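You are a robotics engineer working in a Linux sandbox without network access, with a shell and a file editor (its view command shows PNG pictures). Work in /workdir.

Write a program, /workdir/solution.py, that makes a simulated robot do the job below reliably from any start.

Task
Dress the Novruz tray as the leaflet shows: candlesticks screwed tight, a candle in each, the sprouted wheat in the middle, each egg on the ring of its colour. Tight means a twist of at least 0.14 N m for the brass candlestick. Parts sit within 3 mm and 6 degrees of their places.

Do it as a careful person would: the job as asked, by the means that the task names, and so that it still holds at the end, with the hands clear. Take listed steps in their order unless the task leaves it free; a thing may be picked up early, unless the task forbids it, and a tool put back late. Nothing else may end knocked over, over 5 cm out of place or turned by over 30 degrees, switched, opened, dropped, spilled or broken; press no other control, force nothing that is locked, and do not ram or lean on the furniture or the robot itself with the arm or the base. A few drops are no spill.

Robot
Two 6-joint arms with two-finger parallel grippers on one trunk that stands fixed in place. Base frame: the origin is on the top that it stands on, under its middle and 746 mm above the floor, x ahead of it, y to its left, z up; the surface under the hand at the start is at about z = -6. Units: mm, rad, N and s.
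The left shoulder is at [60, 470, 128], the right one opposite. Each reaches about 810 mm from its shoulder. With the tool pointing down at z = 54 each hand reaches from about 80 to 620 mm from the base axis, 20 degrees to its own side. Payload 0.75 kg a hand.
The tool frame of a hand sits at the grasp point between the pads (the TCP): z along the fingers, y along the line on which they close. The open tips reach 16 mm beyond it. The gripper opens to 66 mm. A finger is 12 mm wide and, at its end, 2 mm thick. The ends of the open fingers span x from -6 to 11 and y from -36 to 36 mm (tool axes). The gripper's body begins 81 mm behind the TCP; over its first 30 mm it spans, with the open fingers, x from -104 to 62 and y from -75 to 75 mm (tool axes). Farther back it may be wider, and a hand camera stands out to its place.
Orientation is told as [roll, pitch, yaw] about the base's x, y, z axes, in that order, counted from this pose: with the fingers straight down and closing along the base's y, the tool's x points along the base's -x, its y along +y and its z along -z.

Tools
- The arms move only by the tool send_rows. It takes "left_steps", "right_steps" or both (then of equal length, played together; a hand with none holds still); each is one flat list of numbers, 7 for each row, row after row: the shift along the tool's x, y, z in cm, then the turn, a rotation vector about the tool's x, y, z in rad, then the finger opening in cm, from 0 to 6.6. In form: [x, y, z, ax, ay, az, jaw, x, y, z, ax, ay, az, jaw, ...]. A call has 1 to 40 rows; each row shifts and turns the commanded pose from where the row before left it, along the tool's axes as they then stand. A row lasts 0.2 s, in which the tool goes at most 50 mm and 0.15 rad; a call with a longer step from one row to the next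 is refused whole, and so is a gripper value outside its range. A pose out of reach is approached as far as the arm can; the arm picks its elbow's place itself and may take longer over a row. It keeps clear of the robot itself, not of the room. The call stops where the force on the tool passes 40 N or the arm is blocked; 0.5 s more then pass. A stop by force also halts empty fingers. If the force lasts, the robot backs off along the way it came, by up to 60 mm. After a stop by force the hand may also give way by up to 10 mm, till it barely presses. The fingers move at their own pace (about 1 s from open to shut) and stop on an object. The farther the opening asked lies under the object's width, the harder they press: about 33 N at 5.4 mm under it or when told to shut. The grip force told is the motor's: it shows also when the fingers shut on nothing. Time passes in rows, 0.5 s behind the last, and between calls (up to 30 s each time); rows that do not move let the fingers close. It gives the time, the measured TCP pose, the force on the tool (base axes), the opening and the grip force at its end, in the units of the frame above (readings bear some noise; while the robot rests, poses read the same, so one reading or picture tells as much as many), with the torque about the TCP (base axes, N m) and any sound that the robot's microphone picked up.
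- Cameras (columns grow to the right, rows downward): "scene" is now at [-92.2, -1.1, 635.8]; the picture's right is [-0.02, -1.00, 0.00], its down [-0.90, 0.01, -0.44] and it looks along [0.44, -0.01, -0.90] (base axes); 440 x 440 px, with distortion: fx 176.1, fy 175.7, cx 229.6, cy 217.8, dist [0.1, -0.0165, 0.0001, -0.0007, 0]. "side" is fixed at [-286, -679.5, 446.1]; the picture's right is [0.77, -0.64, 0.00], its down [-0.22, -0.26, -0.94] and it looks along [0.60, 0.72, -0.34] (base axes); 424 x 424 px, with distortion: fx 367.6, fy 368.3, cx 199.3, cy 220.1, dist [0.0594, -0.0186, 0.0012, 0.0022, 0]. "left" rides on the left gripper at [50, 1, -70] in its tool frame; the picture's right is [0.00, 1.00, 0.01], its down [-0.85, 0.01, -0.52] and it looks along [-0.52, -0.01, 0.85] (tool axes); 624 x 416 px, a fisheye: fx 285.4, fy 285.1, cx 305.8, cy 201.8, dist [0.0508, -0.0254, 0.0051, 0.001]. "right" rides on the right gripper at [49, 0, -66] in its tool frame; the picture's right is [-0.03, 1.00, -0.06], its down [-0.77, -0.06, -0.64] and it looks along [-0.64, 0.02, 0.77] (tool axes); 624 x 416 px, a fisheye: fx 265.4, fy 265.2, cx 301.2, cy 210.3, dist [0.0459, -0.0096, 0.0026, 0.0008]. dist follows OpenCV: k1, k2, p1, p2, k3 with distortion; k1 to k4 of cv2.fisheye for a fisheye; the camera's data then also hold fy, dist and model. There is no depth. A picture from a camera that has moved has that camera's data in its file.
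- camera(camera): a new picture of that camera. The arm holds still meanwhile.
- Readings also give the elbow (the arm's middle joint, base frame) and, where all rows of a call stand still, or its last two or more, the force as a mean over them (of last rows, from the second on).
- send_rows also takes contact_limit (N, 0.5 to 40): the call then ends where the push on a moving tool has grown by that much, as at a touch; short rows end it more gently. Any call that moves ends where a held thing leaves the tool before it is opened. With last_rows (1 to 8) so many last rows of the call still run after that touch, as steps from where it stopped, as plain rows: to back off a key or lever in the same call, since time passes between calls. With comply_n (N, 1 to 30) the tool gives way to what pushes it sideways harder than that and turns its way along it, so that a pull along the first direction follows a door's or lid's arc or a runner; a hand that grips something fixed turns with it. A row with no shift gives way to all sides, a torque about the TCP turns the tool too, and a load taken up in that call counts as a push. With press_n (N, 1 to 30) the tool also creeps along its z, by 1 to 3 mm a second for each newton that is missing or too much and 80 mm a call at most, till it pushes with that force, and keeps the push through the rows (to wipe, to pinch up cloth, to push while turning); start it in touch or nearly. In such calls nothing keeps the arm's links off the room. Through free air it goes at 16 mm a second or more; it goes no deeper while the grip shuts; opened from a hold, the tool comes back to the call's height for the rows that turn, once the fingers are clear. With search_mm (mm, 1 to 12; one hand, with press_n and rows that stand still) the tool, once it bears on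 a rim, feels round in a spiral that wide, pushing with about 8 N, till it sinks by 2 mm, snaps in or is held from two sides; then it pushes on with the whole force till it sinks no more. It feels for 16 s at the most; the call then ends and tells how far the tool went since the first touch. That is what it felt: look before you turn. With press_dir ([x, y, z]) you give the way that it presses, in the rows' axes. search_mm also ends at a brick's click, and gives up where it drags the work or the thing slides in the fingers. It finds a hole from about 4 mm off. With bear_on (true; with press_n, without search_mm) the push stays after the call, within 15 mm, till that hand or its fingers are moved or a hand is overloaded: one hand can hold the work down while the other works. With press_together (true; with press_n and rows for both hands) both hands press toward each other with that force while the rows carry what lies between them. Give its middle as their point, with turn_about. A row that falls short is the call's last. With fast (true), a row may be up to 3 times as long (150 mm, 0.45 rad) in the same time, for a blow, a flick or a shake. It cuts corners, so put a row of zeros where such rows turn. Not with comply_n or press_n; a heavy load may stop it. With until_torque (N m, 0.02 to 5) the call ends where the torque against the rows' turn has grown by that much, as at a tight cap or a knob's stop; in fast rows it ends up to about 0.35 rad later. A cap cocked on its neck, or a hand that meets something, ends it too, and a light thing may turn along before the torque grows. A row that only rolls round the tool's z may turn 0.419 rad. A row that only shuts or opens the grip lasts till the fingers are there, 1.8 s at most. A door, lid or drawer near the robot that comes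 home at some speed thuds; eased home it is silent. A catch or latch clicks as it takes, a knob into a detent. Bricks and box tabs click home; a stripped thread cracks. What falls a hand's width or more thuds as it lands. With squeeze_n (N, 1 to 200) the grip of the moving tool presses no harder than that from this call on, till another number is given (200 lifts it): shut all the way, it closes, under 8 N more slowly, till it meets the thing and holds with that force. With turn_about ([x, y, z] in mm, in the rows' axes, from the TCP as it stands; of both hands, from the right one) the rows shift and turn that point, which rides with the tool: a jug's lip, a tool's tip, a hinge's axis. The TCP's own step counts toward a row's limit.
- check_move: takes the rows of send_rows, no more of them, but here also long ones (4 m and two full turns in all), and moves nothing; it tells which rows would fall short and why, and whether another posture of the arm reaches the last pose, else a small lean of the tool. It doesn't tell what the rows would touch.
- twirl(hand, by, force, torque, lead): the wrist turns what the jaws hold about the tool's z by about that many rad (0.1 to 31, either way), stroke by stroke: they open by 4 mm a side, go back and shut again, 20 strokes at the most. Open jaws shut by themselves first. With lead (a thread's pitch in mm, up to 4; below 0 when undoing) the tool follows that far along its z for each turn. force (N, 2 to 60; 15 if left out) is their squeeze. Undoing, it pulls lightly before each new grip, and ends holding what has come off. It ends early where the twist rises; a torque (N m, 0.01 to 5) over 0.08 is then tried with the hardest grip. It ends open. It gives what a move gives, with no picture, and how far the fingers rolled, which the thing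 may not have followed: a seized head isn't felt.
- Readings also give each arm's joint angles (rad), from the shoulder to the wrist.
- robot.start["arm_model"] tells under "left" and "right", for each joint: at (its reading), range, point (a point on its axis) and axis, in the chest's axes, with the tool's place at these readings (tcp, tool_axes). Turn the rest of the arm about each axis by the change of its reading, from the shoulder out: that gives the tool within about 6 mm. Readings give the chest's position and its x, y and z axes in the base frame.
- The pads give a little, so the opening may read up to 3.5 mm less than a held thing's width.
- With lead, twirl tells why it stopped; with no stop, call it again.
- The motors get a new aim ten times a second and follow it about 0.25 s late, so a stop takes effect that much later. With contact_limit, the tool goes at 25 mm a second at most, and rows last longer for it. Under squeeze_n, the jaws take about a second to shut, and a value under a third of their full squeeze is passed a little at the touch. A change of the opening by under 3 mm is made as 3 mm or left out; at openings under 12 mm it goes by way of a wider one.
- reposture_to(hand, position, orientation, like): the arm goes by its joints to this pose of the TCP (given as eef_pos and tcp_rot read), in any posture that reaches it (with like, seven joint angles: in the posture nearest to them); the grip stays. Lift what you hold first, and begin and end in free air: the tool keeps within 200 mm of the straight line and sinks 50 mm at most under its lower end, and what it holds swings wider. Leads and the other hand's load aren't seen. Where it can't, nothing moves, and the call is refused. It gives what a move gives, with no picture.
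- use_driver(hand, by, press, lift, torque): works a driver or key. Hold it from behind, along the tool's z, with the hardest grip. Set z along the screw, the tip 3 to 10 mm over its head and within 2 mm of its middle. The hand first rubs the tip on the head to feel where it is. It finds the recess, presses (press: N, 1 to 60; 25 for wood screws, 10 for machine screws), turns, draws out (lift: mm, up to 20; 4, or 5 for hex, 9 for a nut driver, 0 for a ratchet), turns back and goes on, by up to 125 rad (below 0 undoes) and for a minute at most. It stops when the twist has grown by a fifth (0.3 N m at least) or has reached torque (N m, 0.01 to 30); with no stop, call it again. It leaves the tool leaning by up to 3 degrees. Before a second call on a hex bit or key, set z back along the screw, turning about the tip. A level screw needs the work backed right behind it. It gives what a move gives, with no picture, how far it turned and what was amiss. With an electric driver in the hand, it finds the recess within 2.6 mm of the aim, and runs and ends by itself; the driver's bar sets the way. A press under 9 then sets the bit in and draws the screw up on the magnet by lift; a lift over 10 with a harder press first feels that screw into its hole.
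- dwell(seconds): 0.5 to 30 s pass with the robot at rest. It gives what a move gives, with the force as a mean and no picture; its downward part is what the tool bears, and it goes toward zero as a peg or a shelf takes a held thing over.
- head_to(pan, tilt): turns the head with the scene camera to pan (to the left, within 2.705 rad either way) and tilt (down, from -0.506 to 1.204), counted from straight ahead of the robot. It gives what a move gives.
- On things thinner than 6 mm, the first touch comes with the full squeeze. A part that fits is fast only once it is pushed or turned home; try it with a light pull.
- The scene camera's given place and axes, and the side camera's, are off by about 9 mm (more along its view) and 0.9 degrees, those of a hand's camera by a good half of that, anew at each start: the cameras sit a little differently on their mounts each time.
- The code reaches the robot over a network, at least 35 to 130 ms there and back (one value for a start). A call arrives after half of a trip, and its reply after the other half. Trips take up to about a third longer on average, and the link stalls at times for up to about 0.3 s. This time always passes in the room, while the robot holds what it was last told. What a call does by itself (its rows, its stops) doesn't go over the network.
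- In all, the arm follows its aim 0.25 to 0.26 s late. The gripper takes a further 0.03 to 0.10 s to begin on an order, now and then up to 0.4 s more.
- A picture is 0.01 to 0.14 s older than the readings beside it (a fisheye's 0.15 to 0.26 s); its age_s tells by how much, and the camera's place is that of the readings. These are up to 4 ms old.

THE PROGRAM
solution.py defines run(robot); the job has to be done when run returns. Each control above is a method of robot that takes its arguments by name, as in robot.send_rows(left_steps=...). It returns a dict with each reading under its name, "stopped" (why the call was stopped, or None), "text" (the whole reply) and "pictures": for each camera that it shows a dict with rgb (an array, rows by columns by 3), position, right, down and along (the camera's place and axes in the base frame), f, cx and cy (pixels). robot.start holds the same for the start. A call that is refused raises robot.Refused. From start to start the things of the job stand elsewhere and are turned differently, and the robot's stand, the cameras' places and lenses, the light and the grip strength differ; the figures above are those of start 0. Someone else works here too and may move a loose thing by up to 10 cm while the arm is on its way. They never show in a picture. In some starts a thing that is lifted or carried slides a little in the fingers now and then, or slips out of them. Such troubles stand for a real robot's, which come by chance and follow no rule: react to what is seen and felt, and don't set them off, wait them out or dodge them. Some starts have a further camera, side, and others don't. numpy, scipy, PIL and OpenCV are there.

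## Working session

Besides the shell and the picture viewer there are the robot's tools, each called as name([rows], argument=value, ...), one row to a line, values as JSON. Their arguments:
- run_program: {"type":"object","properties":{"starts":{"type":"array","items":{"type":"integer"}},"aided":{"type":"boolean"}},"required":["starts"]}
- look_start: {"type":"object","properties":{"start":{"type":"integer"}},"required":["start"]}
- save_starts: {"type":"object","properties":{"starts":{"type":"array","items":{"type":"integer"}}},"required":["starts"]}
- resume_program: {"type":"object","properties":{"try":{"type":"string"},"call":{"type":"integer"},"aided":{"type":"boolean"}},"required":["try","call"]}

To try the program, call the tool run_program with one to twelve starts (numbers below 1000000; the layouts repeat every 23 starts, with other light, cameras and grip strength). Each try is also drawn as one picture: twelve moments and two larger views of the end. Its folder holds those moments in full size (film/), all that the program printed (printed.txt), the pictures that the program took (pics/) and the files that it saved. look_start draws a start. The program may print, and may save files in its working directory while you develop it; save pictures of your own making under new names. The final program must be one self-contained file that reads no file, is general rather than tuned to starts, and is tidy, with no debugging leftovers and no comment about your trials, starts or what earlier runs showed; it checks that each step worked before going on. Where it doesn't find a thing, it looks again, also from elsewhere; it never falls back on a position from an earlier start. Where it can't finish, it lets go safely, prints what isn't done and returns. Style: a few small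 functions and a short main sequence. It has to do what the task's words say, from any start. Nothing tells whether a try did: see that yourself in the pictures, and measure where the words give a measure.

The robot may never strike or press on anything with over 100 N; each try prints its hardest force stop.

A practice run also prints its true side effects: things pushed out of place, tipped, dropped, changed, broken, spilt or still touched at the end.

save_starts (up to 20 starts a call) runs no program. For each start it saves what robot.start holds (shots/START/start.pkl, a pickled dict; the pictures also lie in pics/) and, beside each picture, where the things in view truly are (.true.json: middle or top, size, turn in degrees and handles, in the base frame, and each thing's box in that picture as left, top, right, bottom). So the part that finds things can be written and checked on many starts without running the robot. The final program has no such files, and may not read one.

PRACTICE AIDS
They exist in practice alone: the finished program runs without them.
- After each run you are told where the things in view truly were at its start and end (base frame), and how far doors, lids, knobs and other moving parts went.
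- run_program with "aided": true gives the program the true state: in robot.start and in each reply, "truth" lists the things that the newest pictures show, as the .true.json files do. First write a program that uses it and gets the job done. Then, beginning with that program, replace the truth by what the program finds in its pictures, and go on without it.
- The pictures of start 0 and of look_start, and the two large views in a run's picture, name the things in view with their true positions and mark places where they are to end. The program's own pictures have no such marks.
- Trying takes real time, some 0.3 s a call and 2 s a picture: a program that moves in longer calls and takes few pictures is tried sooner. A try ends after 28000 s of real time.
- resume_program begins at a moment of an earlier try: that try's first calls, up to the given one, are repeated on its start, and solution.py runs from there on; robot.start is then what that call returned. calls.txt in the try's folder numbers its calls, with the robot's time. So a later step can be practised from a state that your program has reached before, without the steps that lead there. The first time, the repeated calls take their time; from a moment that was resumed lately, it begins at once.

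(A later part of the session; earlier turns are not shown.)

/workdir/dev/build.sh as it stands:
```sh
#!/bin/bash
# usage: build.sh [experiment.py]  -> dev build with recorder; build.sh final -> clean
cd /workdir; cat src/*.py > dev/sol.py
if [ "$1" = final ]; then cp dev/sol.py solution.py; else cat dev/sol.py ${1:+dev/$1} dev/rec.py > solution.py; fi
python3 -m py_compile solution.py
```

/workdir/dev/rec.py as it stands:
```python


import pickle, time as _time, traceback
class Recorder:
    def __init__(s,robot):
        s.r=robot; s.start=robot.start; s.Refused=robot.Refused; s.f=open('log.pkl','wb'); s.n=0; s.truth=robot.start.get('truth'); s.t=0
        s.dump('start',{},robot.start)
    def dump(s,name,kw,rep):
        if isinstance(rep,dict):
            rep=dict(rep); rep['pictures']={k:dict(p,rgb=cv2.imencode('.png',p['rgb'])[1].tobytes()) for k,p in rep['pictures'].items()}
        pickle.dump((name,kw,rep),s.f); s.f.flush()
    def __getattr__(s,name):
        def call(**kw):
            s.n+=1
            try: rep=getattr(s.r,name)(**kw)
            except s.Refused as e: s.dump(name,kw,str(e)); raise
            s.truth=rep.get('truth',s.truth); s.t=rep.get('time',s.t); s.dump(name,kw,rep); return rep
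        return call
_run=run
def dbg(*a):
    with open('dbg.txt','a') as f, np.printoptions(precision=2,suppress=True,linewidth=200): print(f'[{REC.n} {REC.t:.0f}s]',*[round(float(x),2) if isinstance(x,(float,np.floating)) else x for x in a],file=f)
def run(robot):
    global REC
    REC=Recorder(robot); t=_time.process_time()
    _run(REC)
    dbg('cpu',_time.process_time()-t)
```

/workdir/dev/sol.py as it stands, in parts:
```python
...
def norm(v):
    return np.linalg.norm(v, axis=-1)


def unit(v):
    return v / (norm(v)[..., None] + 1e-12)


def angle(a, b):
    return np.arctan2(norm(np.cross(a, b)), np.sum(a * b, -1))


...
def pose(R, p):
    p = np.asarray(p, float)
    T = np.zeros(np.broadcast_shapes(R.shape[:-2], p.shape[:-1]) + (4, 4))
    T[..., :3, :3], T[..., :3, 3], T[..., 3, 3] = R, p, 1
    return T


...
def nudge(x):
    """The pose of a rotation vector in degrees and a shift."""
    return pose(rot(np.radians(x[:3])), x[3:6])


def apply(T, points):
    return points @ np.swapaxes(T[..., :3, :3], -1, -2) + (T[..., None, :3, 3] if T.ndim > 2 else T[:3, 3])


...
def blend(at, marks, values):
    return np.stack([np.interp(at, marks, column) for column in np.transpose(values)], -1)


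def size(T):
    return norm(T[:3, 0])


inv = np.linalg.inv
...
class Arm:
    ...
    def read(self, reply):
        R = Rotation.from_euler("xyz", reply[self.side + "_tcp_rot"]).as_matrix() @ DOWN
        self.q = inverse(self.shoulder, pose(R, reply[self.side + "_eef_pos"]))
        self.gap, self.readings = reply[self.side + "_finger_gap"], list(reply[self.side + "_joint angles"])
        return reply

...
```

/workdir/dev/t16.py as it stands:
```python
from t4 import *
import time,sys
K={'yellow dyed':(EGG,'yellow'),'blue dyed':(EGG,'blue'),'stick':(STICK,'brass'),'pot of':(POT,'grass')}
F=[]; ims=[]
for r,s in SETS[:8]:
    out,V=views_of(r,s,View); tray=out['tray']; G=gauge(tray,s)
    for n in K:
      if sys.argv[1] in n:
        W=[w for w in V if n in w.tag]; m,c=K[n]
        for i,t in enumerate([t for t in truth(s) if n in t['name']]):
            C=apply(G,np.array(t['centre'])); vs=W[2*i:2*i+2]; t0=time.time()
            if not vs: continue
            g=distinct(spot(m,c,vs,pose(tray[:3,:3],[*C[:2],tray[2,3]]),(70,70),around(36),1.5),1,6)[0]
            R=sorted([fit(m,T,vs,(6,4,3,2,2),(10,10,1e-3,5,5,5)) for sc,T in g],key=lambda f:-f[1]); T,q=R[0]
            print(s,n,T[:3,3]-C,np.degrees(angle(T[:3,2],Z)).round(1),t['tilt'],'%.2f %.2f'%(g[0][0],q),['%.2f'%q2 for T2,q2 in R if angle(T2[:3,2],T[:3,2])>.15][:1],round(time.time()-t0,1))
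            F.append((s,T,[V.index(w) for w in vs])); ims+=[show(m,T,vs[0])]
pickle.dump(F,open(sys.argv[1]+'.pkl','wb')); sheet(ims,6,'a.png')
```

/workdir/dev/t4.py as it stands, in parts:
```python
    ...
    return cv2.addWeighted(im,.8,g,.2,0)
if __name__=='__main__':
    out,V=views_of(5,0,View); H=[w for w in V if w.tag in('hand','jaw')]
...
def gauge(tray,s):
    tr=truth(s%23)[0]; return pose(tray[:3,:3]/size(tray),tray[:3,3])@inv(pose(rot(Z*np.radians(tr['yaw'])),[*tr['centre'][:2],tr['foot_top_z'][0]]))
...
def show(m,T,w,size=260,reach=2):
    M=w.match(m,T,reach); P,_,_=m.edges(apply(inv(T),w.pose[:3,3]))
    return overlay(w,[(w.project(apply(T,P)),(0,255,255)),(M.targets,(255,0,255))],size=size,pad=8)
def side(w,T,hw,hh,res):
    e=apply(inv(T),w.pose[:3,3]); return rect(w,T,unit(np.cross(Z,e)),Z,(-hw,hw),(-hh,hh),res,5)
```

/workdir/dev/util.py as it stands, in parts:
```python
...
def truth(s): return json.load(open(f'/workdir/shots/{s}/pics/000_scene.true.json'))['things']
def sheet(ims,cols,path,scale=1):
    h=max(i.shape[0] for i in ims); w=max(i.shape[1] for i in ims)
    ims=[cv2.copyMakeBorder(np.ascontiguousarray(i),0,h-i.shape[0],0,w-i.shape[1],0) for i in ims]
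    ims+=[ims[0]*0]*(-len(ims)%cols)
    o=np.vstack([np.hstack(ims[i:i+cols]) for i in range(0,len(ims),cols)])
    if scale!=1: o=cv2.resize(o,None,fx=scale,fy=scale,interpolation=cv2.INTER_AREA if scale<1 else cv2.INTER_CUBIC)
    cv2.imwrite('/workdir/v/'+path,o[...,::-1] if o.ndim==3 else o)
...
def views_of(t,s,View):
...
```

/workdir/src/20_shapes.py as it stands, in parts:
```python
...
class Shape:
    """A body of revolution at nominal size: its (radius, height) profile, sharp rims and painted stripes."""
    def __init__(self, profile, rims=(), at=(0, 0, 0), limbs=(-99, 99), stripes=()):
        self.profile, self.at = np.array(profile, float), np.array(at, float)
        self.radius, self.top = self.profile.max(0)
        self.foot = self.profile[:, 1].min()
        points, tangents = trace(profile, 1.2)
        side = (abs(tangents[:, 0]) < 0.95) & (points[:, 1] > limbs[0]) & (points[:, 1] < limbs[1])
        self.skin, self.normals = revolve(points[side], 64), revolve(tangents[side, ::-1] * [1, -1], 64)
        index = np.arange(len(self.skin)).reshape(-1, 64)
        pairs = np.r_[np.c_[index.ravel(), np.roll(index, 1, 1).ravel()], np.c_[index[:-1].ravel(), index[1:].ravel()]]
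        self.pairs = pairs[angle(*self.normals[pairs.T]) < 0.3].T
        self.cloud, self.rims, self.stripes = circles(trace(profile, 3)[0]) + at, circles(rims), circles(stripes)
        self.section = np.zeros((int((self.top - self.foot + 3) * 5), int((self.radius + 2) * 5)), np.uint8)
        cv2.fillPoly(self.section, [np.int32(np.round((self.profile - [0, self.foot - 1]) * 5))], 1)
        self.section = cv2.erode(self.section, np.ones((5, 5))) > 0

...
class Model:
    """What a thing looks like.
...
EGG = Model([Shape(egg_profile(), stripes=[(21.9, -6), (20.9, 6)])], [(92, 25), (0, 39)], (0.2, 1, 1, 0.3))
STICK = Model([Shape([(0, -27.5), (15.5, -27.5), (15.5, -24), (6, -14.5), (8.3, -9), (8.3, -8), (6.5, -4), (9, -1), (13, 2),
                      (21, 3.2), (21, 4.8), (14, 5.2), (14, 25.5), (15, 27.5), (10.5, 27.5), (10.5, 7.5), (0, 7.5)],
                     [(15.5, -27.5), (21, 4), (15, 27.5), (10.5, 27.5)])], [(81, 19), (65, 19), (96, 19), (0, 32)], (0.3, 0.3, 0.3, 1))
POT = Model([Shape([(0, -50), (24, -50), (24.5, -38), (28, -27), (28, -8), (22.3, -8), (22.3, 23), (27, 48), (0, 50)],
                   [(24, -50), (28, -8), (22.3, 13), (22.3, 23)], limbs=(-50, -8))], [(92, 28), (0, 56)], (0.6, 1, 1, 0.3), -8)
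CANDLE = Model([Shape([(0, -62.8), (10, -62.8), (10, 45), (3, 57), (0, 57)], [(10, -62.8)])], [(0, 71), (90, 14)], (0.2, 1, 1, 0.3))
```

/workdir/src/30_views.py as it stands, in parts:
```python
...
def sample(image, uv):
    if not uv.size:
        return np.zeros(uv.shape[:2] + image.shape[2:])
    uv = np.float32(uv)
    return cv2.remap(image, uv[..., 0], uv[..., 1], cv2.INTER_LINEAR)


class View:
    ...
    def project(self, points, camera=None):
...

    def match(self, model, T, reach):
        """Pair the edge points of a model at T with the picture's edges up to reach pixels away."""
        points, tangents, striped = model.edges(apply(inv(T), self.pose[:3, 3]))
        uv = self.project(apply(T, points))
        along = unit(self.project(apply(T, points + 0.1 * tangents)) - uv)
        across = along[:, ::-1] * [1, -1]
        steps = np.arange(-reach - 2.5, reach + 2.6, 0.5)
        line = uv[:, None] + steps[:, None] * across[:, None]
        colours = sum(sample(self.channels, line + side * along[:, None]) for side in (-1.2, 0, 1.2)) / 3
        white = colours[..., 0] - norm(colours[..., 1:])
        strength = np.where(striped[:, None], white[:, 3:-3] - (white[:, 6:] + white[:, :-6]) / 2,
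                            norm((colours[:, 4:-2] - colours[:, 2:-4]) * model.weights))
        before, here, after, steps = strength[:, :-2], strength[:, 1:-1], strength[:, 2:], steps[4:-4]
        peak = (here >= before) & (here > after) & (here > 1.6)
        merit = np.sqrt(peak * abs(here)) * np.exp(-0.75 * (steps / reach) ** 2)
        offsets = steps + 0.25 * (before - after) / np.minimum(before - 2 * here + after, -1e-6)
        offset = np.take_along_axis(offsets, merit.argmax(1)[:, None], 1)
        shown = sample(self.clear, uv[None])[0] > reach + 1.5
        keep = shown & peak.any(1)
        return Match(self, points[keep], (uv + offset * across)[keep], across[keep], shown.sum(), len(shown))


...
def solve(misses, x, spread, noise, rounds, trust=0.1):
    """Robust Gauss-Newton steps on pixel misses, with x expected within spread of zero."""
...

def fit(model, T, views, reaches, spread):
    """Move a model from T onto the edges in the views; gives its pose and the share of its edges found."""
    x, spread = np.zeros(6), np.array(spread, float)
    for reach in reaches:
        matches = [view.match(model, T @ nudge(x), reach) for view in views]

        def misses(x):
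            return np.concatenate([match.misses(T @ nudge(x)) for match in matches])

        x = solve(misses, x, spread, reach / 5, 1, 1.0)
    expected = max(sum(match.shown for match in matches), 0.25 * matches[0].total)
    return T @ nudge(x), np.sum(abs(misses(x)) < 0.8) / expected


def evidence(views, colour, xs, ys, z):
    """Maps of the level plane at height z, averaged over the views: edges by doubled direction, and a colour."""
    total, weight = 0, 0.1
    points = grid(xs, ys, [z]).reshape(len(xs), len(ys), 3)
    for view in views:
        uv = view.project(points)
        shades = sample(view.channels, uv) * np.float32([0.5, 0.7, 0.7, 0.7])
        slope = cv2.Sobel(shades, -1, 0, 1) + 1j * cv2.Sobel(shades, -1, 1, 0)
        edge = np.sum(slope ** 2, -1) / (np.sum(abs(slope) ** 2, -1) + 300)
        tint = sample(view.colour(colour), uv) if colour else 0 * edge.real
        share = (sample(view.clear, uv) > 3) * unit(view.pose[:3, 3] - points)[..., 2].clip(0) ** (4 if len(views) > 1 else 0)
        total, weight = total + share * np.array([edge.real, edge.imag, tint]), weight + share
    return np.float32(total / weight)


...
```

View /workdir/v/a.png

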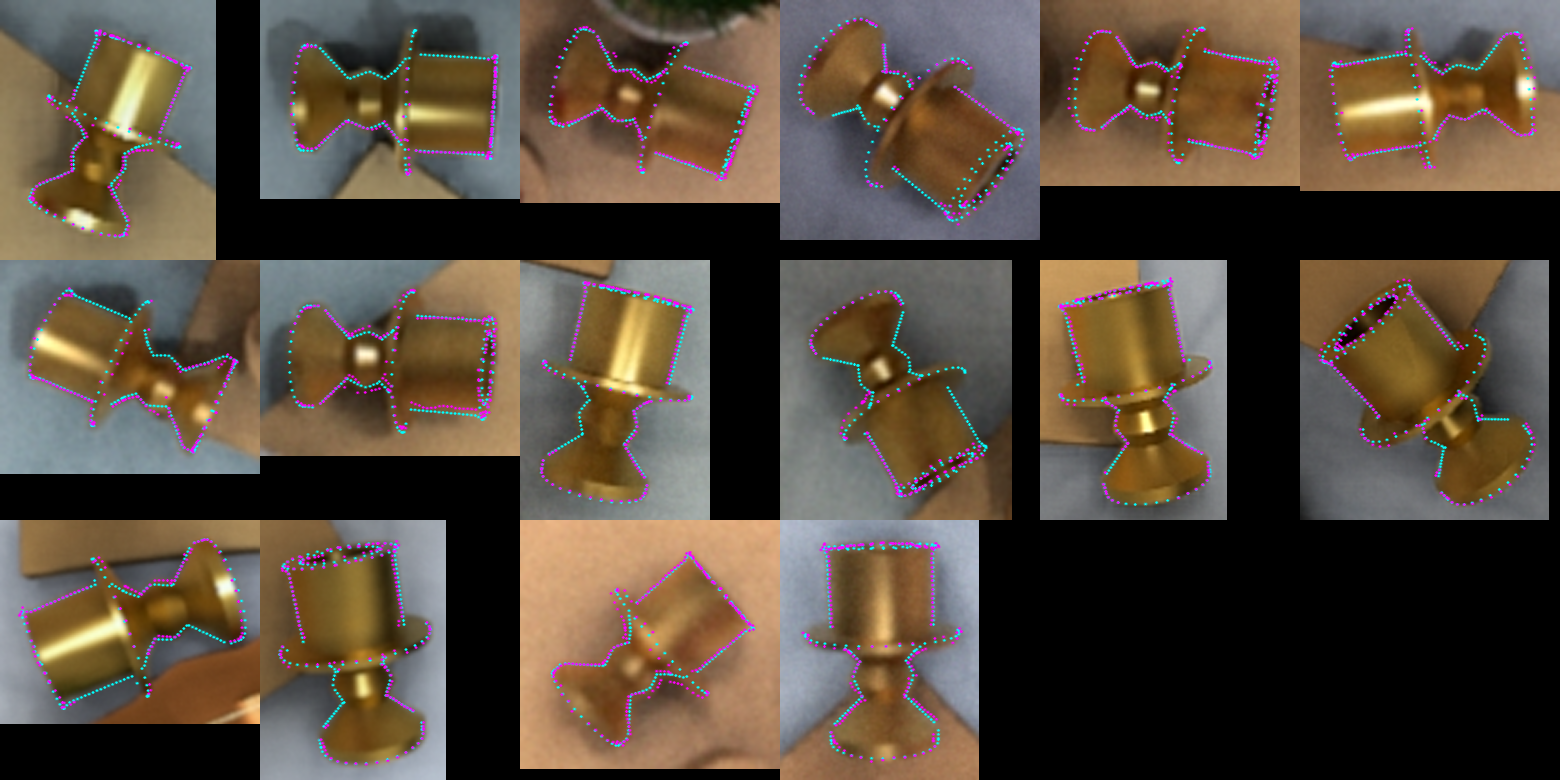

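```bash
cd /workdir; python3 - <<'E'
p='/workdir/src/30_views.py'; s=open(p).read()
a=s.index('def fit('); b=s.index('def evidence')
s=s[:a]+'''def fit(model, T, views, reaches, spread):
    """Move a model from T onto the edges in the views; gives its pose and the share of its edges found.

    Each of several views may be shifted by a pixel or two, since its camera's pose is not exact.
    """
    spread = np.r_[spread, [0.12 if len(views) > 1 else 0.001] * 2 * len(views)]
    x = np.zeros(len(spread))
    for reach in reaches:
        matches = [view.match(model, T @ nudge(x), reach, slip) for view, slip in zip(views, x[6:].reshape(-1, 2))]

        def misses(x):
            moved = T @ nudge(x)
            return np.concatenate([m.misses(moved) + m.across @ slip for m, slip in zip(matches, x[6:].reshape(-1, 2))])

        x = solve(misses, x, spread, reach / 5, 1, 1.0)
    fit.slip = x[6:]
    expected = max(sum(match.shown for match in matches), 0.25 * matches[0].total, 1)
    return T @ nudge(x), np.sum(abs(misses(x)) < 0.8) / expected


'''+s[b:]
s=s.replace("def match(self, model, T, reach):","def match(self, model, T, reach, slip=0):").replace('''        across = along[:, ::-1] * [1, -1]
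''','''        uv, across = uv + slip, along[:, ::-1] * [1, -1]
''')
open(p,'w').write(s)
E
dev/build.sh; cd dev; cat > prof.py <<'E'
from t4 import *
def refine(make,prof,data,free,rounds=4,show_=True):
    "data: list of [T, views]; free: (n,2) prior sd in mm"
    prof=np.array(prof,float); free=np.array(free,float).ravel()
    for it in range(rounds):
        m=make(prof); A=0;b=0; Q=[]
        u=np.arange(0,len(prof)-1+1e-9,.01); dense=blend(u,np.arange(len(prof)),prof); tree=cKDTree(dense)
        for d in data:
            d[0],q=fit(m,d[0],d[1],(4,3,2,2),(10,10,1e-3,5,5,5)); T=d[0]; Q.append(q); sl=fit.slip.reshape(-1,2); J=[];r=[]
            for k,w in enumerate(d[1]):
                M=w.match(m,T,2,sl[k]); P=M.points; r0=M.misses(T); r.append(r0+M.across@sl[k])
                ui=u[tree.query(np.c_[norm(P[:,:2]),P[:,2]])[1]]; B=np.clip(1-abs(ui[:,None]-np.arange(len(prof))),0,1)
                f=lambda dP:np.sum((w.project(apply(T,P+.01*dP))-w.project(apply(T,P)))*M.across,1)*100
                Jp=(B[:,:,None]*np.c_[f(unit(P*[1,1,0])),f(Z)][:,None]).reshape(len(P),-1)
                S=np.zeros((len(P),sl.size)); S[:,2*k:2*k+2]=M.across
                J.append(np.c_[Jp,np.array([(M.misses(T@nudge(e*.01))-r0)*100 for e in np.eye(6)]).T,S])
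            J=np.vstack(J); r=np.concatenate(r); W=1/(.16+r**2); n=prof.size; pr=np.r_[np.zeros(n),.01,.01,1e6,.04,.04,.04,[1/.12**2]*sl.size]
            H=J.T*W@J+np.diag(pr); g=J.T*W@r+pr*np.r_[np.zeros(n+6),sl.ravel()]; K=H[:n,n:]@inv(H[n:,n:]); A=A+H[:n,:n]-K@H[n:,:n]; b=b+g[:n]-K@g[n:]
        prof-=1.5*np.linalg.solve(A+np.diag(30/(free**2+1e-9)),b).reshape(-1,2)
    print(np.mean(Q).round(3),np.round(Q,2)); print([tuple(p) for p in prof.round(1).tolist()]); return prof
def load(name):
    D=[]; last=None
    for s,T,ix in pickle.load(open(name+'.pkl','rb')):
        if s!=last: out,V=views_of(8,s,View); last=s
        D.append([T,[V[i] for i in ix],s,gauge(out['tray'],s)])
    return D
def report(D,m):
    for T,vs,s,G in D:
        T,q=fit(m,T,vs,(3,2,2),(10,10,1e-3,5,5,5))
        t=min(truth(s),key=lambda t:norm(t['centre']-T[:3,3])); print(s,(T[:3,3]-apply(G,np.array(t['centre']))).round(1),(np.degrees(angle(T[:3,2],Z))-t['tilt']).round(1),fit.slip.round(1),end=' ; ')
if __name__=='__main__':
    D=load('stick')
    p=[(0,-27.5),(16,-27.5),(16,-24.5),(6,-14.5),(8.3,-9),(6.5,-4),(13,2.5),(21,2.5),(21,4.5),(14,4.5),(14,25.5),(15,27.5),(11.5,27.5),(10.5,7.5),(0,7.5)]
    fr=np.ones((15,2)); fr[[0,13,14]]=0; fr[[6,9],1]=0
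    def make(p):
        p=p.copy(); p[0,1]=p[1,1]; p[6,1]=p[7,1]; p[9,1]=p[8,1]; return Model([Shape(p,p[[1,2,7,8,11,12]])],(),STICK.weights)
    p=refine(make,p,D,fr,6); report(D,make(p))
    ims=[]
    for T,vs,s,G in D:
        for w in vs:
            e=apply(inv(T),w.pose[:3,3])
            if abs(unit(e)[2])<.1 or unit(e)[2]>.6: ims.append(side(w,T,26,34,.2))
    sheet(ims[:12],6,'a.png')
E
python3 prof.py
```

```text
0.714 [0.74 0.63 0.69 0.72 0.69 0.69 0.71 0.73 0.8  0.77 0.75 0.73 0.68 0.73 0.7  0.67]
[(0.0, -27.5), (15.3, -27.2), (15.4, -23.7), (6.1, -14.7), (9.0, -9.2), (6.4, -4.0), (14.0, 2.5), (20.2, 2.5), (20.5, 4.8), (13.7, 4.5), (13.5, 25.3), (14.5, 27.5), (10.4, 27.7), (10.5, 7.5), (0.0, 7.5)]
4 [ 4.1 -0.6 -0.7] 1.2 [ 0.1 -0.1 -0.1  0.1] ; 4 [ 6.9 -1.8 -1.3] 1.3 [-0.3 -0.1  0.3 -0.1] ; 8 [-1.5  0.3 -0.7] 1.3 [ 0.1  0.  -0.1 -0.1] ; 8 [-0.5 -0.6  0.1] 0.9 [ 0.   0.2 -0.  -0.3] ; 9 [ 1.4 -0.2 -0.5] -0.0 [-0.1 -0.   0.1  0.1] ; 9 [ 0.6 -0.1 -1.5] 0.3 [-0.1  0.2 -0.  -0.2] ; 11 [ 0.  -2.2 -0.7] -1.1 [-0.1  0.   0.1 -0. ] ; 11 [-1.8 -1.3 -0.2] 0.4 [ 0.  -0.1 -0.   0.1] ; 15 [-2.2  1.5  2.4] -0.8 [-0.3  0.   0.3  0.1] ; 15 [-1.4 -1.1  0.1] -0.5 [-0.4 -0.   0.3 -0.1] ; 16 [-3.4 -1.   0.3] 0.5 [-0.   0.  -0.  -0.1] ; 16 [-2.2  0.8  1.3] -0.1 [ 0.1 -0.3 -0.2  0.2] ; 18 [ 0.3 -0.1  0. ] -0.2 [-0.1 -0.1  0.2  0.1] ; 18 [ 1.4 -0.3  0.2] 0.3 [ 0.1  0.  -0.1 -0. ] ; 19 [-0.4 -1.  -0.3] -0.1 [-0.1 -0.   0.1  0.1] ; 19 [-0.   0.5  0.1] 1.9 [ 0.2  0.1 -0.2  0.2] ; 
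```

View /workdir/v/a.png

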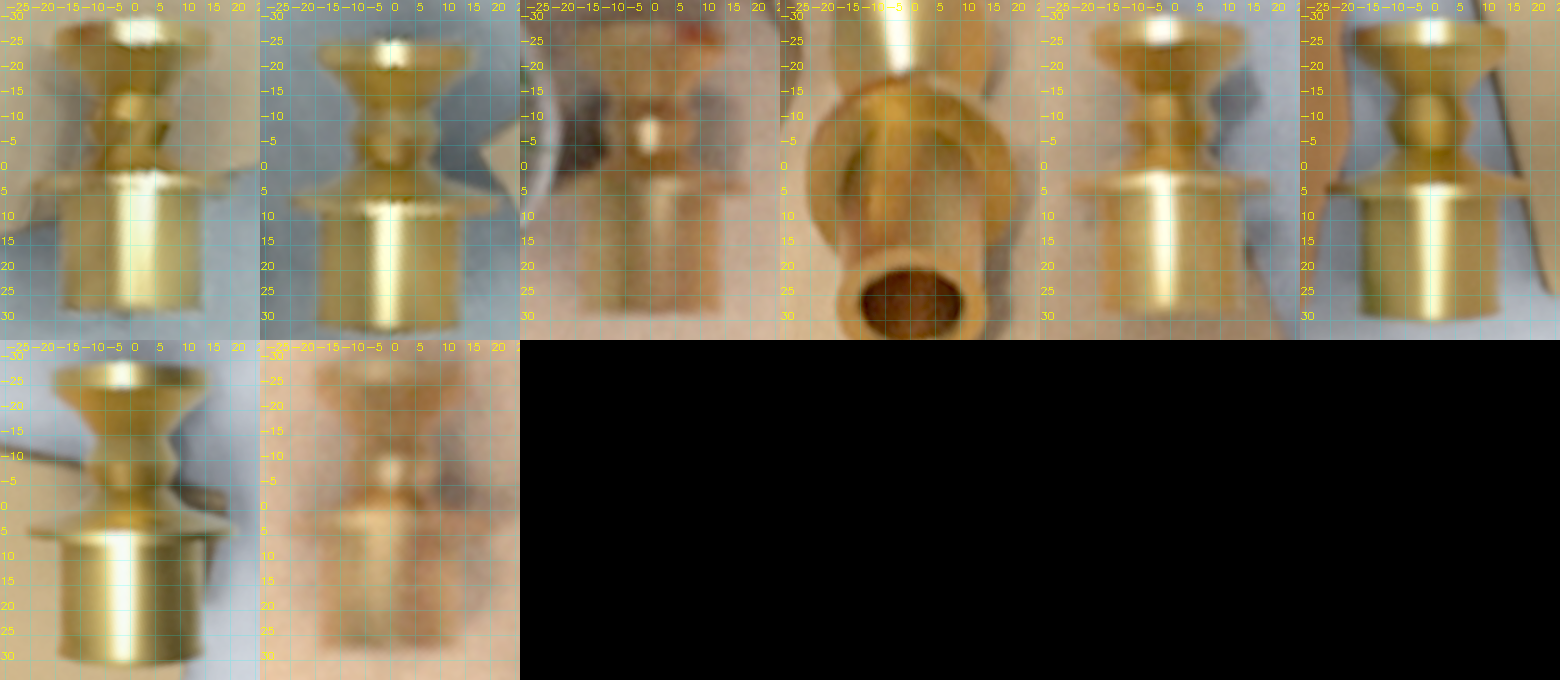

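```bash
cd /workdir; python3 - <<'E'
p='/workdir/src/20_shapes.py'; s=open(p).read()
a=s.index('STICK = '); b=s.index('[(81, 19)')
s=s[:a]+'''STICK = Model([Shape([(0, -27.5), (15.3, -27.5), (15.3, -23.7), (6.1, -14.7), (8.8, -9.2), (6.4, -4), (12, 1), (20.6, 3.3),
                      (20.6, 4.7), (13.6, 4.7), (13.6, 25.3), (14.5, 27.5), (10.5, 27.5), (10.5, 7.5), (0, 7.5)],
                     [(15.3, -27.5), (15.3, -23.7), (20.6, 4), (14.5, 27.5), (10.5, 27.5)])], '''+s[b:]
open(p,'w').write(s)
p='/workdir/src/30_views.py'; s=open(p).read()
s=s.replace("(here > 1.6)","(here > np.maximum(2, 0.3 * here.max(1, keepdims=True)))")
open(p,'w').write(s)
E
dev/build.sh; cd dev; sed -i 's/fit(m,T,vs,(6,4,3,2,2)/fit(m,T,vs,(6,5,4,3)/; s/T,q=R\[0\]/T,q=fit(m,R[0][0],vs,(4,3,3,2,2,2),(10,10,1e-3,5,5,5))/' t16.py; python3 t16.py stick | cut -c1-70;  python3 t16.py pot; cp ../v/a.png ../v/b.png; python3 t16.py dyed; python3 -c "
from util import *
sheet([cv2.imread('../v/%s.png'%n)[:520,:,::-1] for n in 'ab'],1,'a.png')"
```

```text
4 stick [ 4.15 -0.87 -0.64] 79.2 78 0.62 0.75 ['0.36'] 0.6
4 stick [ 6.6  -2.01 -1.43] 82.4 81 0.74 0.69 ['0.34'] 0.5
8 stick [-1.54  0.32 -0.73] 82.4 81 0.69 0.64 ['0.35'] 0.7
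8 stick [-0.69 -0.53  0.2 ] 79.4 78 0.78 0.63 ['0.34'] 0.6
9 stick [ 1.12 -0.03 -0.28] 81.3 81 0.90 0.67 ['0.33'] 0.7
9 stick [ 0.72  0.07 -1.68] 82.2 81 0.79 0.69 ['0.37'] 0.7
11 stick [ 0.05 -2.23 -1.05] 95.5 96 0.76 0.73 ['0.43'] 0.6
11 stick [-1.79 -1.2  -0.37] 81.1 80 0.73 0.72 ['0.29'] 0.6
15 stick [-2.2   1.39  2.61] 78.6 81 0.98 0.75 ['0.23'] 0.6
15 stick [-1.48 -1.04 -0.12] 82.3 81 0.87 0.76 ['0.45'] 0.6
16 stick [-3.21 -0.95  0.49] 66.3 65 0.88 0.75 ['0.35'] 0.7
16 stick [-2.1   0.75  1.2 ] 65.0 65 0.86 0.64 ['0.25'] 0.6
18 stick [0.02 0.26 1.32] 78.1 81 0.77 0.61 ['0.26'] 0.6
18 stick [ 1.55 -0.36  0.27] 66.2 65 0.78 0.71 ['0.27'] 0.6
19 stick [-0.29 -0.87 -0.78] 81.4 81 0.64 0.68 ['0.47'] 0.7
19 stick [-0.11  0.44  0.03] 97.5 96 0.61 0.63 ['0.42'] 0.7
4 pot of [ 2.91 -3.   -1.03] 93.4 95 0.70 0.49 ['0.16'] 0.3
8 pot of [-1.73  0.06  2.17] 2.4 0 0.60 0.59 ['0.28'] 0.4
9 pot of [  5.68  -5.25 -15.56] 5.8 0 0.65 0.55 ['0.19'] 0.4
11 pot of [-1.91 -3.66 -1.97] 2.9 0 0.63 0.70 ['0.22'] 0.4
15 pot of [ -8.57   3.53 -16.16] 2.8 0 0.58 0.46 ['0.26'] 0.5
16 pot of [-4.73  1.09 -0.53] 5.5 0 0.56 0.50 ['0.22'] 0.4
18 pot of [ 1.27 -1.37 -0.15] 2.4 0 0.64 0.50 ['0.18'] 0.4
19 pot of [ -1.24 -24.98  26.66] 3.6 95 0.77 0.24 ['0.21'] 0.4
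4 yellow dyed [-2.23  1.92  0.57] 8.5 0 1.46 0.61 ['0.49'] 0.3
4 blue dyed [-3.66  2.48  0.53] 7.9 0 1.61 0.77 ['0.58'] 0.3
8 yellow dyed [2.1  0.36 0.66] 82.1 86 1.25 0.74 ['0.49'] 0.3
8 blue dyed [1.27 0.14 0.55] 98.3 101 1.28 0.77 ['0.53'] 0.3
9 yellow dyed [ 1.72 -0.89  3.53] 94.5 85 1.09 0.63 ['0.61'] 0.4
9 blue dyed [1.17 1.   0.92] 89.0 93 1.21 0.79 ['0.54'] 0.3
11 yellow dyed [ 3.06 -1.44  1.9 ] 98.0 101 1.27 0.94 ['0.41'] 0.3
11 blue dyed [1.48 0.61 1.08] 98.0 101 1.35 0.79 ['0.53'] 0.3
15 yellow dyed [1.25 0.97 1.97] 97.6 101 1.34 0.83 ['0.56'] 0.3
15 blue dyed [ 0.94  0.16 -0.13] 97.5 101 1.26 0.90 ['0.60'] 0.3
16 yellow dyed [ 0.86 -0.05 -0.31] 8.0 0 1.41 0.64 ['0.36'] 0.3
16 blue dyed [ 1.08 -0.26 -0.  ] 98.0 101 1.42 0.89 ['0.42'] 0.3
18 yellow dyed [1.35 0.69 0.33] 97.4 101 1.44 0.93 ['0.52'] 0.3
18 blue dyed [1.16 0.47 1.02] 97.7 101 1.31 0.85 ['0.45'] 0.4
19 yellow dyed [2.37 0.89 3.75] 83.6 116 1.33 0.55 ['0.52'] 0.3
19 blue dyed [ 0.82  1.2  -1.84] 97.9 101 1.33 0.84 ['0.53'] 0.4
```

View /workdir/v/a.png

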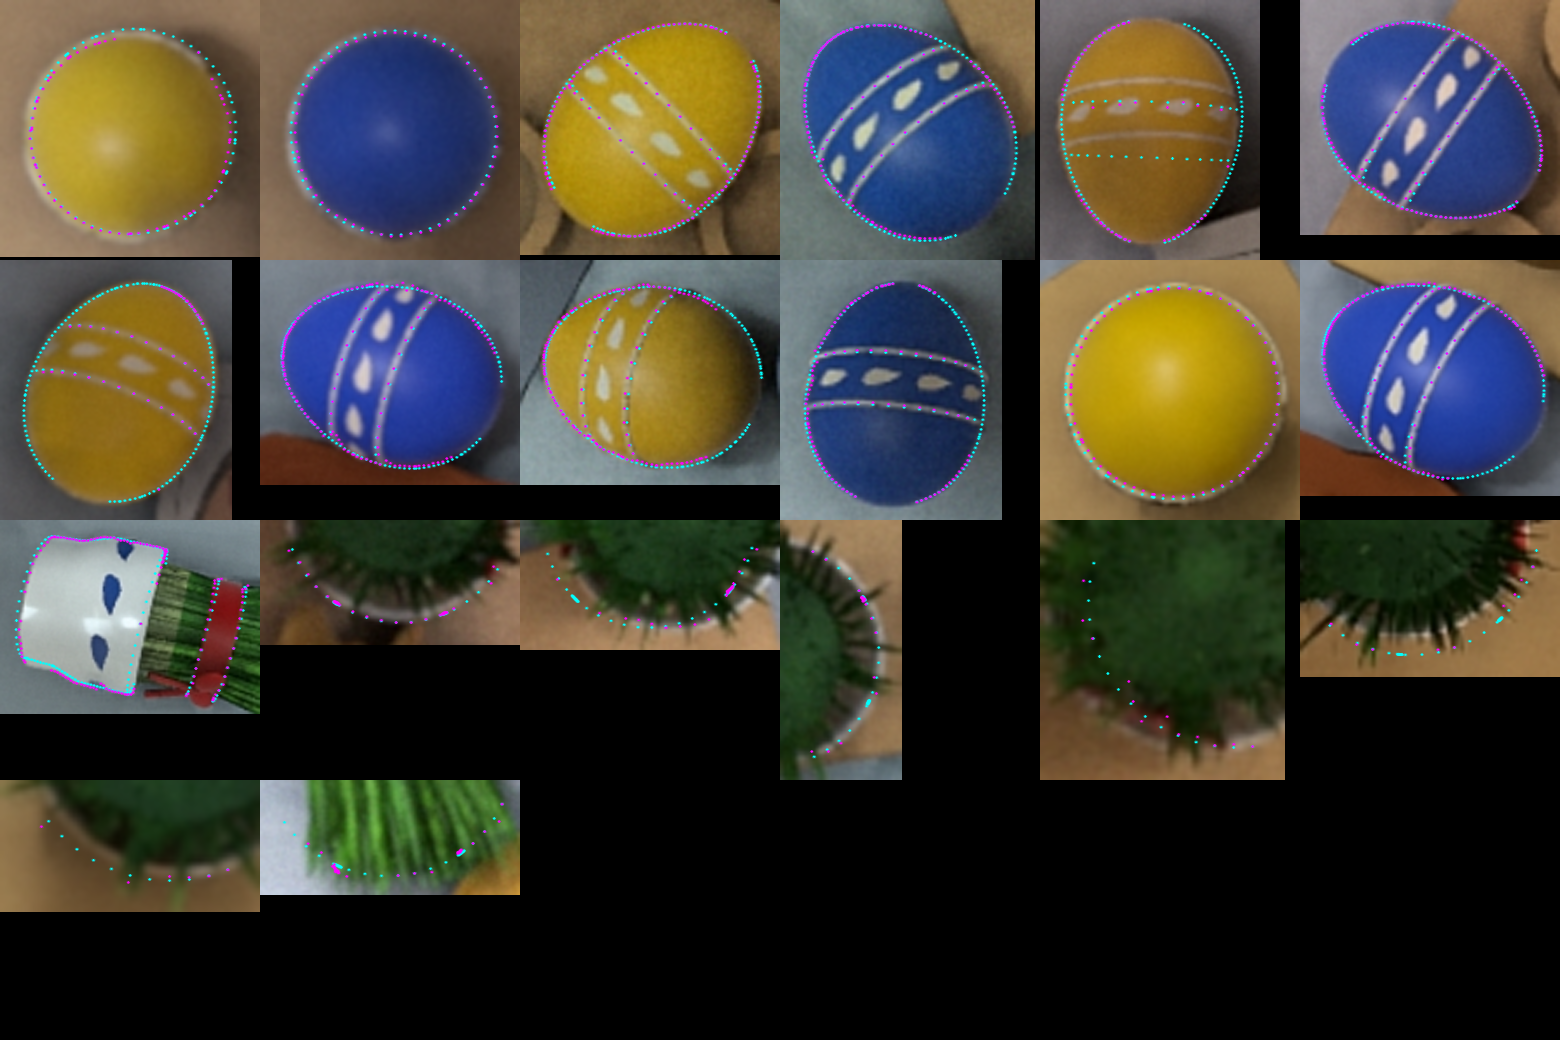

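```bash
cd /workdir; sed -i 's/abs(tangents\[:, 0\]) < 0.95/abs(tangents[:, 0]) < 0.9999/' src/20_shapes.py; dev/build.sh; cd dev; cat > t17.py <<'E'
from prof import *
D=[d for i,d in enumerate(load('dyed')) if i not in(0,1,4,10,14)]
def mk(k,R,H,z0,z1):
    t=np.linspace(np.pi,0,41); r=np.sin(t)*(1-k*np.cos(t)); p=np.c_[R*r/r.max(),H*np.cos(t)]
    return Model([Shape(p,stripes=[(np.interp(z,p[:,1],p[:,0])+.2,z) for z in (z0,z1)])],(),EGG.weights)
def ev(x):
    m=mk(*x); E=[];Q=[];Zs=[]
    for T,vs,s,G in D:
        T,q=fit(m,T,vs,(4,3,2,2),(10,10,1e-3,5,5,5)); t=min(truth(s),key=lambda t:norm(t['centre']-T[:3,3])); E.append(np.degrees(angle(T[:3,2],Z))-t['tilt']); Zs.append((T[:3,3]-apply(G,np.array(t['centre'])))[2])
        Q.append(np.mean([np.mean(np.minimum(abs((M:=w.match(m,T,2,sl)).misses(T)+M.across@sl),1)) for w,sl in zip(vs,fit.slip.reshape(-1,2))]))
    print(x,'%.3f tilt %.2f %.2f z %.2f'%(np.mean(Q),np.mean(E),np.std(E),np.mean(Zs)))
for x in [(.12,22,28,-6,6),(.12,22,28,-7,5),(.12,22,28,-6.7,4.5),(.12,22,28,-6.5,4),(.14,22,28,-6.7,4.5),(.16,22,28,-6.7,4.5),(.10,22,28,-6.7,4.5),(.12,22,27.7,-6.7,4.5),(.12,22.3,28,-6.7,4.5),(.12,21.8,28,-6.7,4.5)]: ev(x)
ims=[]
for s in (9,15,11):
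    out,V=views_of(8,s,View); G=gauge(out['tray'],s); sc=size(out['tray'])
    for n,m,hw,hh in (('novruz candle',CANDLE,20,70),('pot of',POT,40,70)):
        t=[t for t in truth(s) if n in t['name']][0]; T=pose(np.eye(3)*sc,apply(G,np.array(t['centre'])))
        ok=[w for w in V if w.tag!='scene' and sample(w.clear,w.project(apply(T,m.cloud))[None]).mean()>20 and sample(w.clear,w.project(apply(T,np.array([[0,0,60],[0,0,-60]])))[None]).min()>3]
        ok=sorted(ok,key=lambda w:-np.sin(angle(w.pose[:3,3]-T[:3,3],Z))**2/norm(w.pose[:3,3]-T[:3,3]))
        T,q=fit(m,T,ok[:4],(4,3,2),(.01,.01,.01,5,5,.01)); ims.append(side(ok[0],T,hw,hh,.25)); print(np.degrees(angle(ok[0].pose[:3,3]-T[:3,3],Z)))
sheet([np.hstack(ims)],1,'a.png')
E
python3 t17.py
```

```text
(0.12, 22, 28, -6, 6) 0.373 tilt -3.11 0.25 z 0.82
(0.12, 22, 28, -7, 5) 0.340 tilt -0.70 0.28 z 0.97
(0.12, 22, 28, -6.7, 4.5) 0.413 tilt -0.83 0.61 z 0.95
(0.12, 22, 28, -6.5, 4) 0.424 tilt -1.34 1.05 z 0.86
(0.14, 22, 28, -6.7, 4.5) 0.459 tilt -1.07 0.60 z 1.06
(0.16, 22, 28, -6.7, 4.5) 0.508 tilt -1.33 0.60 z 1.15
(0.1, 22, 28, -6.7, 4.5) 0.375 tilt -0.54 0.66 z 0.88
(0.12, 22, 27.7, -6.7, 4.5) 0.432 tilt -0.99 0.69 z 1.56
(0.12, 22.3, 28, -6.7, 4.5) 0.440 tilt -1.00 0.71 z 0.44
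(0.12, 21.8, 28, -6.7, 4.5) 0.399 tilt -0.67 0.64 z 1.30
66.78511949497921
48.25978227937832
63.79456480603766
39.07891325367262
64.70324456109401
70.41996734364903
```

View /workdir/v/a.png

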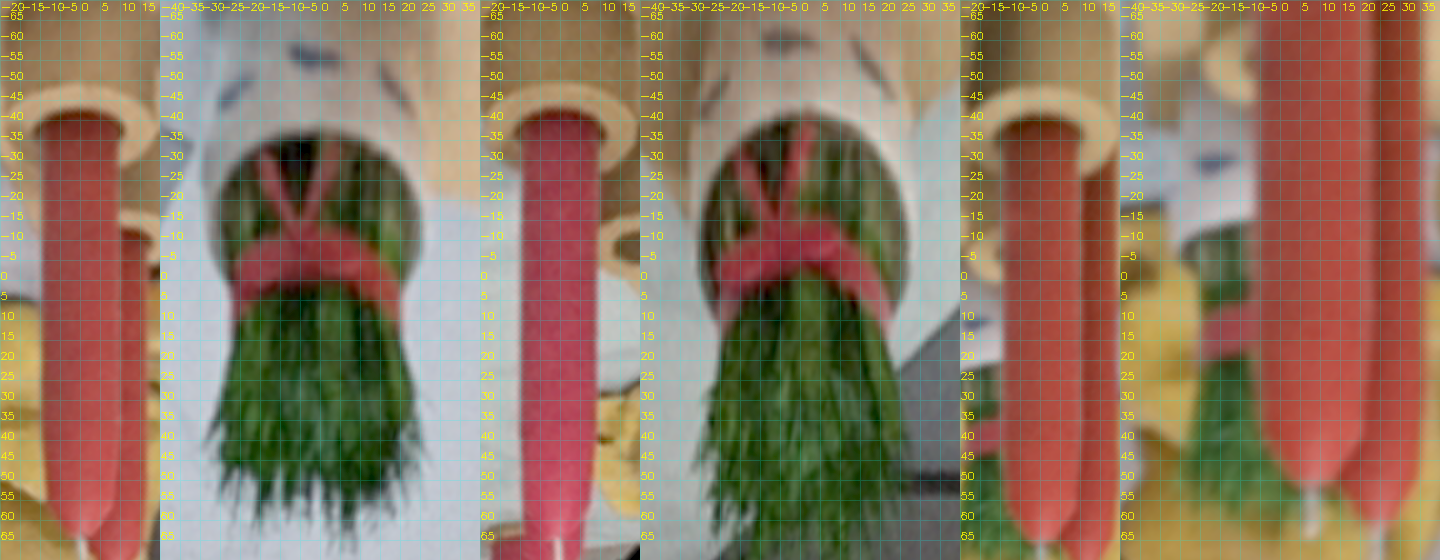

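```bash
cd /workdir/dev; python3 - <<'E'
s=open('t17.py').read(); a=s.index('for x in [(')
exec(s[:a])
for x in [(.10,22,28,-7.3,4.9),(.10,22,28,-7.5,5.2),(.08,22,28,-7.3,5.1),(.10,22,28.3,-7.4,5.1),(.11,22,28.2,-7.5,5)]: ev(x)
DD={'novruz candle':[],'pot of':[]}
for r,s in SETS[:8]:
    out,V=views_of(8,s,View); G=gauge(out['tray'],s); sc=size(out['tray'])
    for n in DD:
      for t in [t for t in truth(s) if n in t['name'] and not t['tilt']]:
        T=pose(np.eye(3)*sc,apply(G,np.array(t['centre'])))
        ok=[w for w in V if w.tag!='scene' and w.d['side']=='right' and sample(w.clear,w.project(apply(T,np.array([[0,0,60],[0,0,0],[0,0,-60]])))[None]).min()>10]
        ok=sorted(ok,key=lambda w:-np.sin(angle(w.pose[:3,3]-T[:3,3],Z))/norm(w.pose[:3,3]-T[:3,3])); DD[n].append([T,ok[:4],s,G])
p=[(0,-62.8),(10,-62.8),(10,-30),(10,25),(9.3,45),(7.5,55),(2.5,62.5),(0,62.8)]; fr=np.ones((8,2)); fr[[0,1,7]]=0; fr[:5,1]=0; fr[6,1]=0
mk=lambda p:Model([Shape(p,p[[1]],limbs=(-35,99))],(),CANDLE.weights); p=refine(mk,p,DD['novruz candle'],fr,5); fit.slip=0
p=[(0,-50),(24,-50),(24.5,-38),(28,-27),(28,-8),(26.5,-8),(26.5,-14),(22,-14),(22.3,13),(22.3,23),(27,48),(0,50)]; fr=np.ones((12,2)); fr[[0,6,7,10,11]]=0; fr[1,1]=0
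mk=lambda p:Model([Shape(p,p[[1,5,8,9]],limbs=(-50,-9))],(),POT.weights); D=DD['pot of']+load('pot')[:1]; p=refine(mk,p,D,fr,7); report(D,mk(p))
sheet([show(mk(p),d[0],w,300) for d in D for w in d[1][:2]][-10:],5,'a.png')
E
```

```text
(0.1, 22, 28, -7.3, 4.9) 0.307 tilt 0.09 0.24 z 0.88
(0.1, 22, 28, -7.5, 5.2) 0.368 tilt 0.06 0.49 z 0.85
(0.08, 22, 28, -7.3, 5.1) 0.311 tilt 0.21 0.23 z 0.77
(0.1, 22, 28.3, -7.4, 5.1) 0.327 tilt 0.22 0.31 z 0.16
(0.11, 22, 28.2, -7.5, 5) 0.348 tilt 0.26 0.30 z 0.44
0.836 [0.8  0.88 0.79 0.84 0.9  0.92 0.72 0.8  0.86 0.8  0.79 0.84 0.83 0.87 0.89 0.84]
[(0.0, -62.8), (10.0, -62.8), (9.4, -30.0), (9.4, 25.0), (8.9, 45.0), (7.9, 53.4), (2.2, 62.5), (0.0, 62.8)]Traceback (most recent call last):
  File "<stdin>", line 15, in <module>
  File "/workdir/dev/prof.py", line 14, in refine
    Jp=(B[:,:,None]*np.c_[f(unit(P*[1,1,0])),f(Z)][:,None]).reshape(len(P),-1)
ValueError: cannot reshape array of size 0 into shape (0,newaxis)
```

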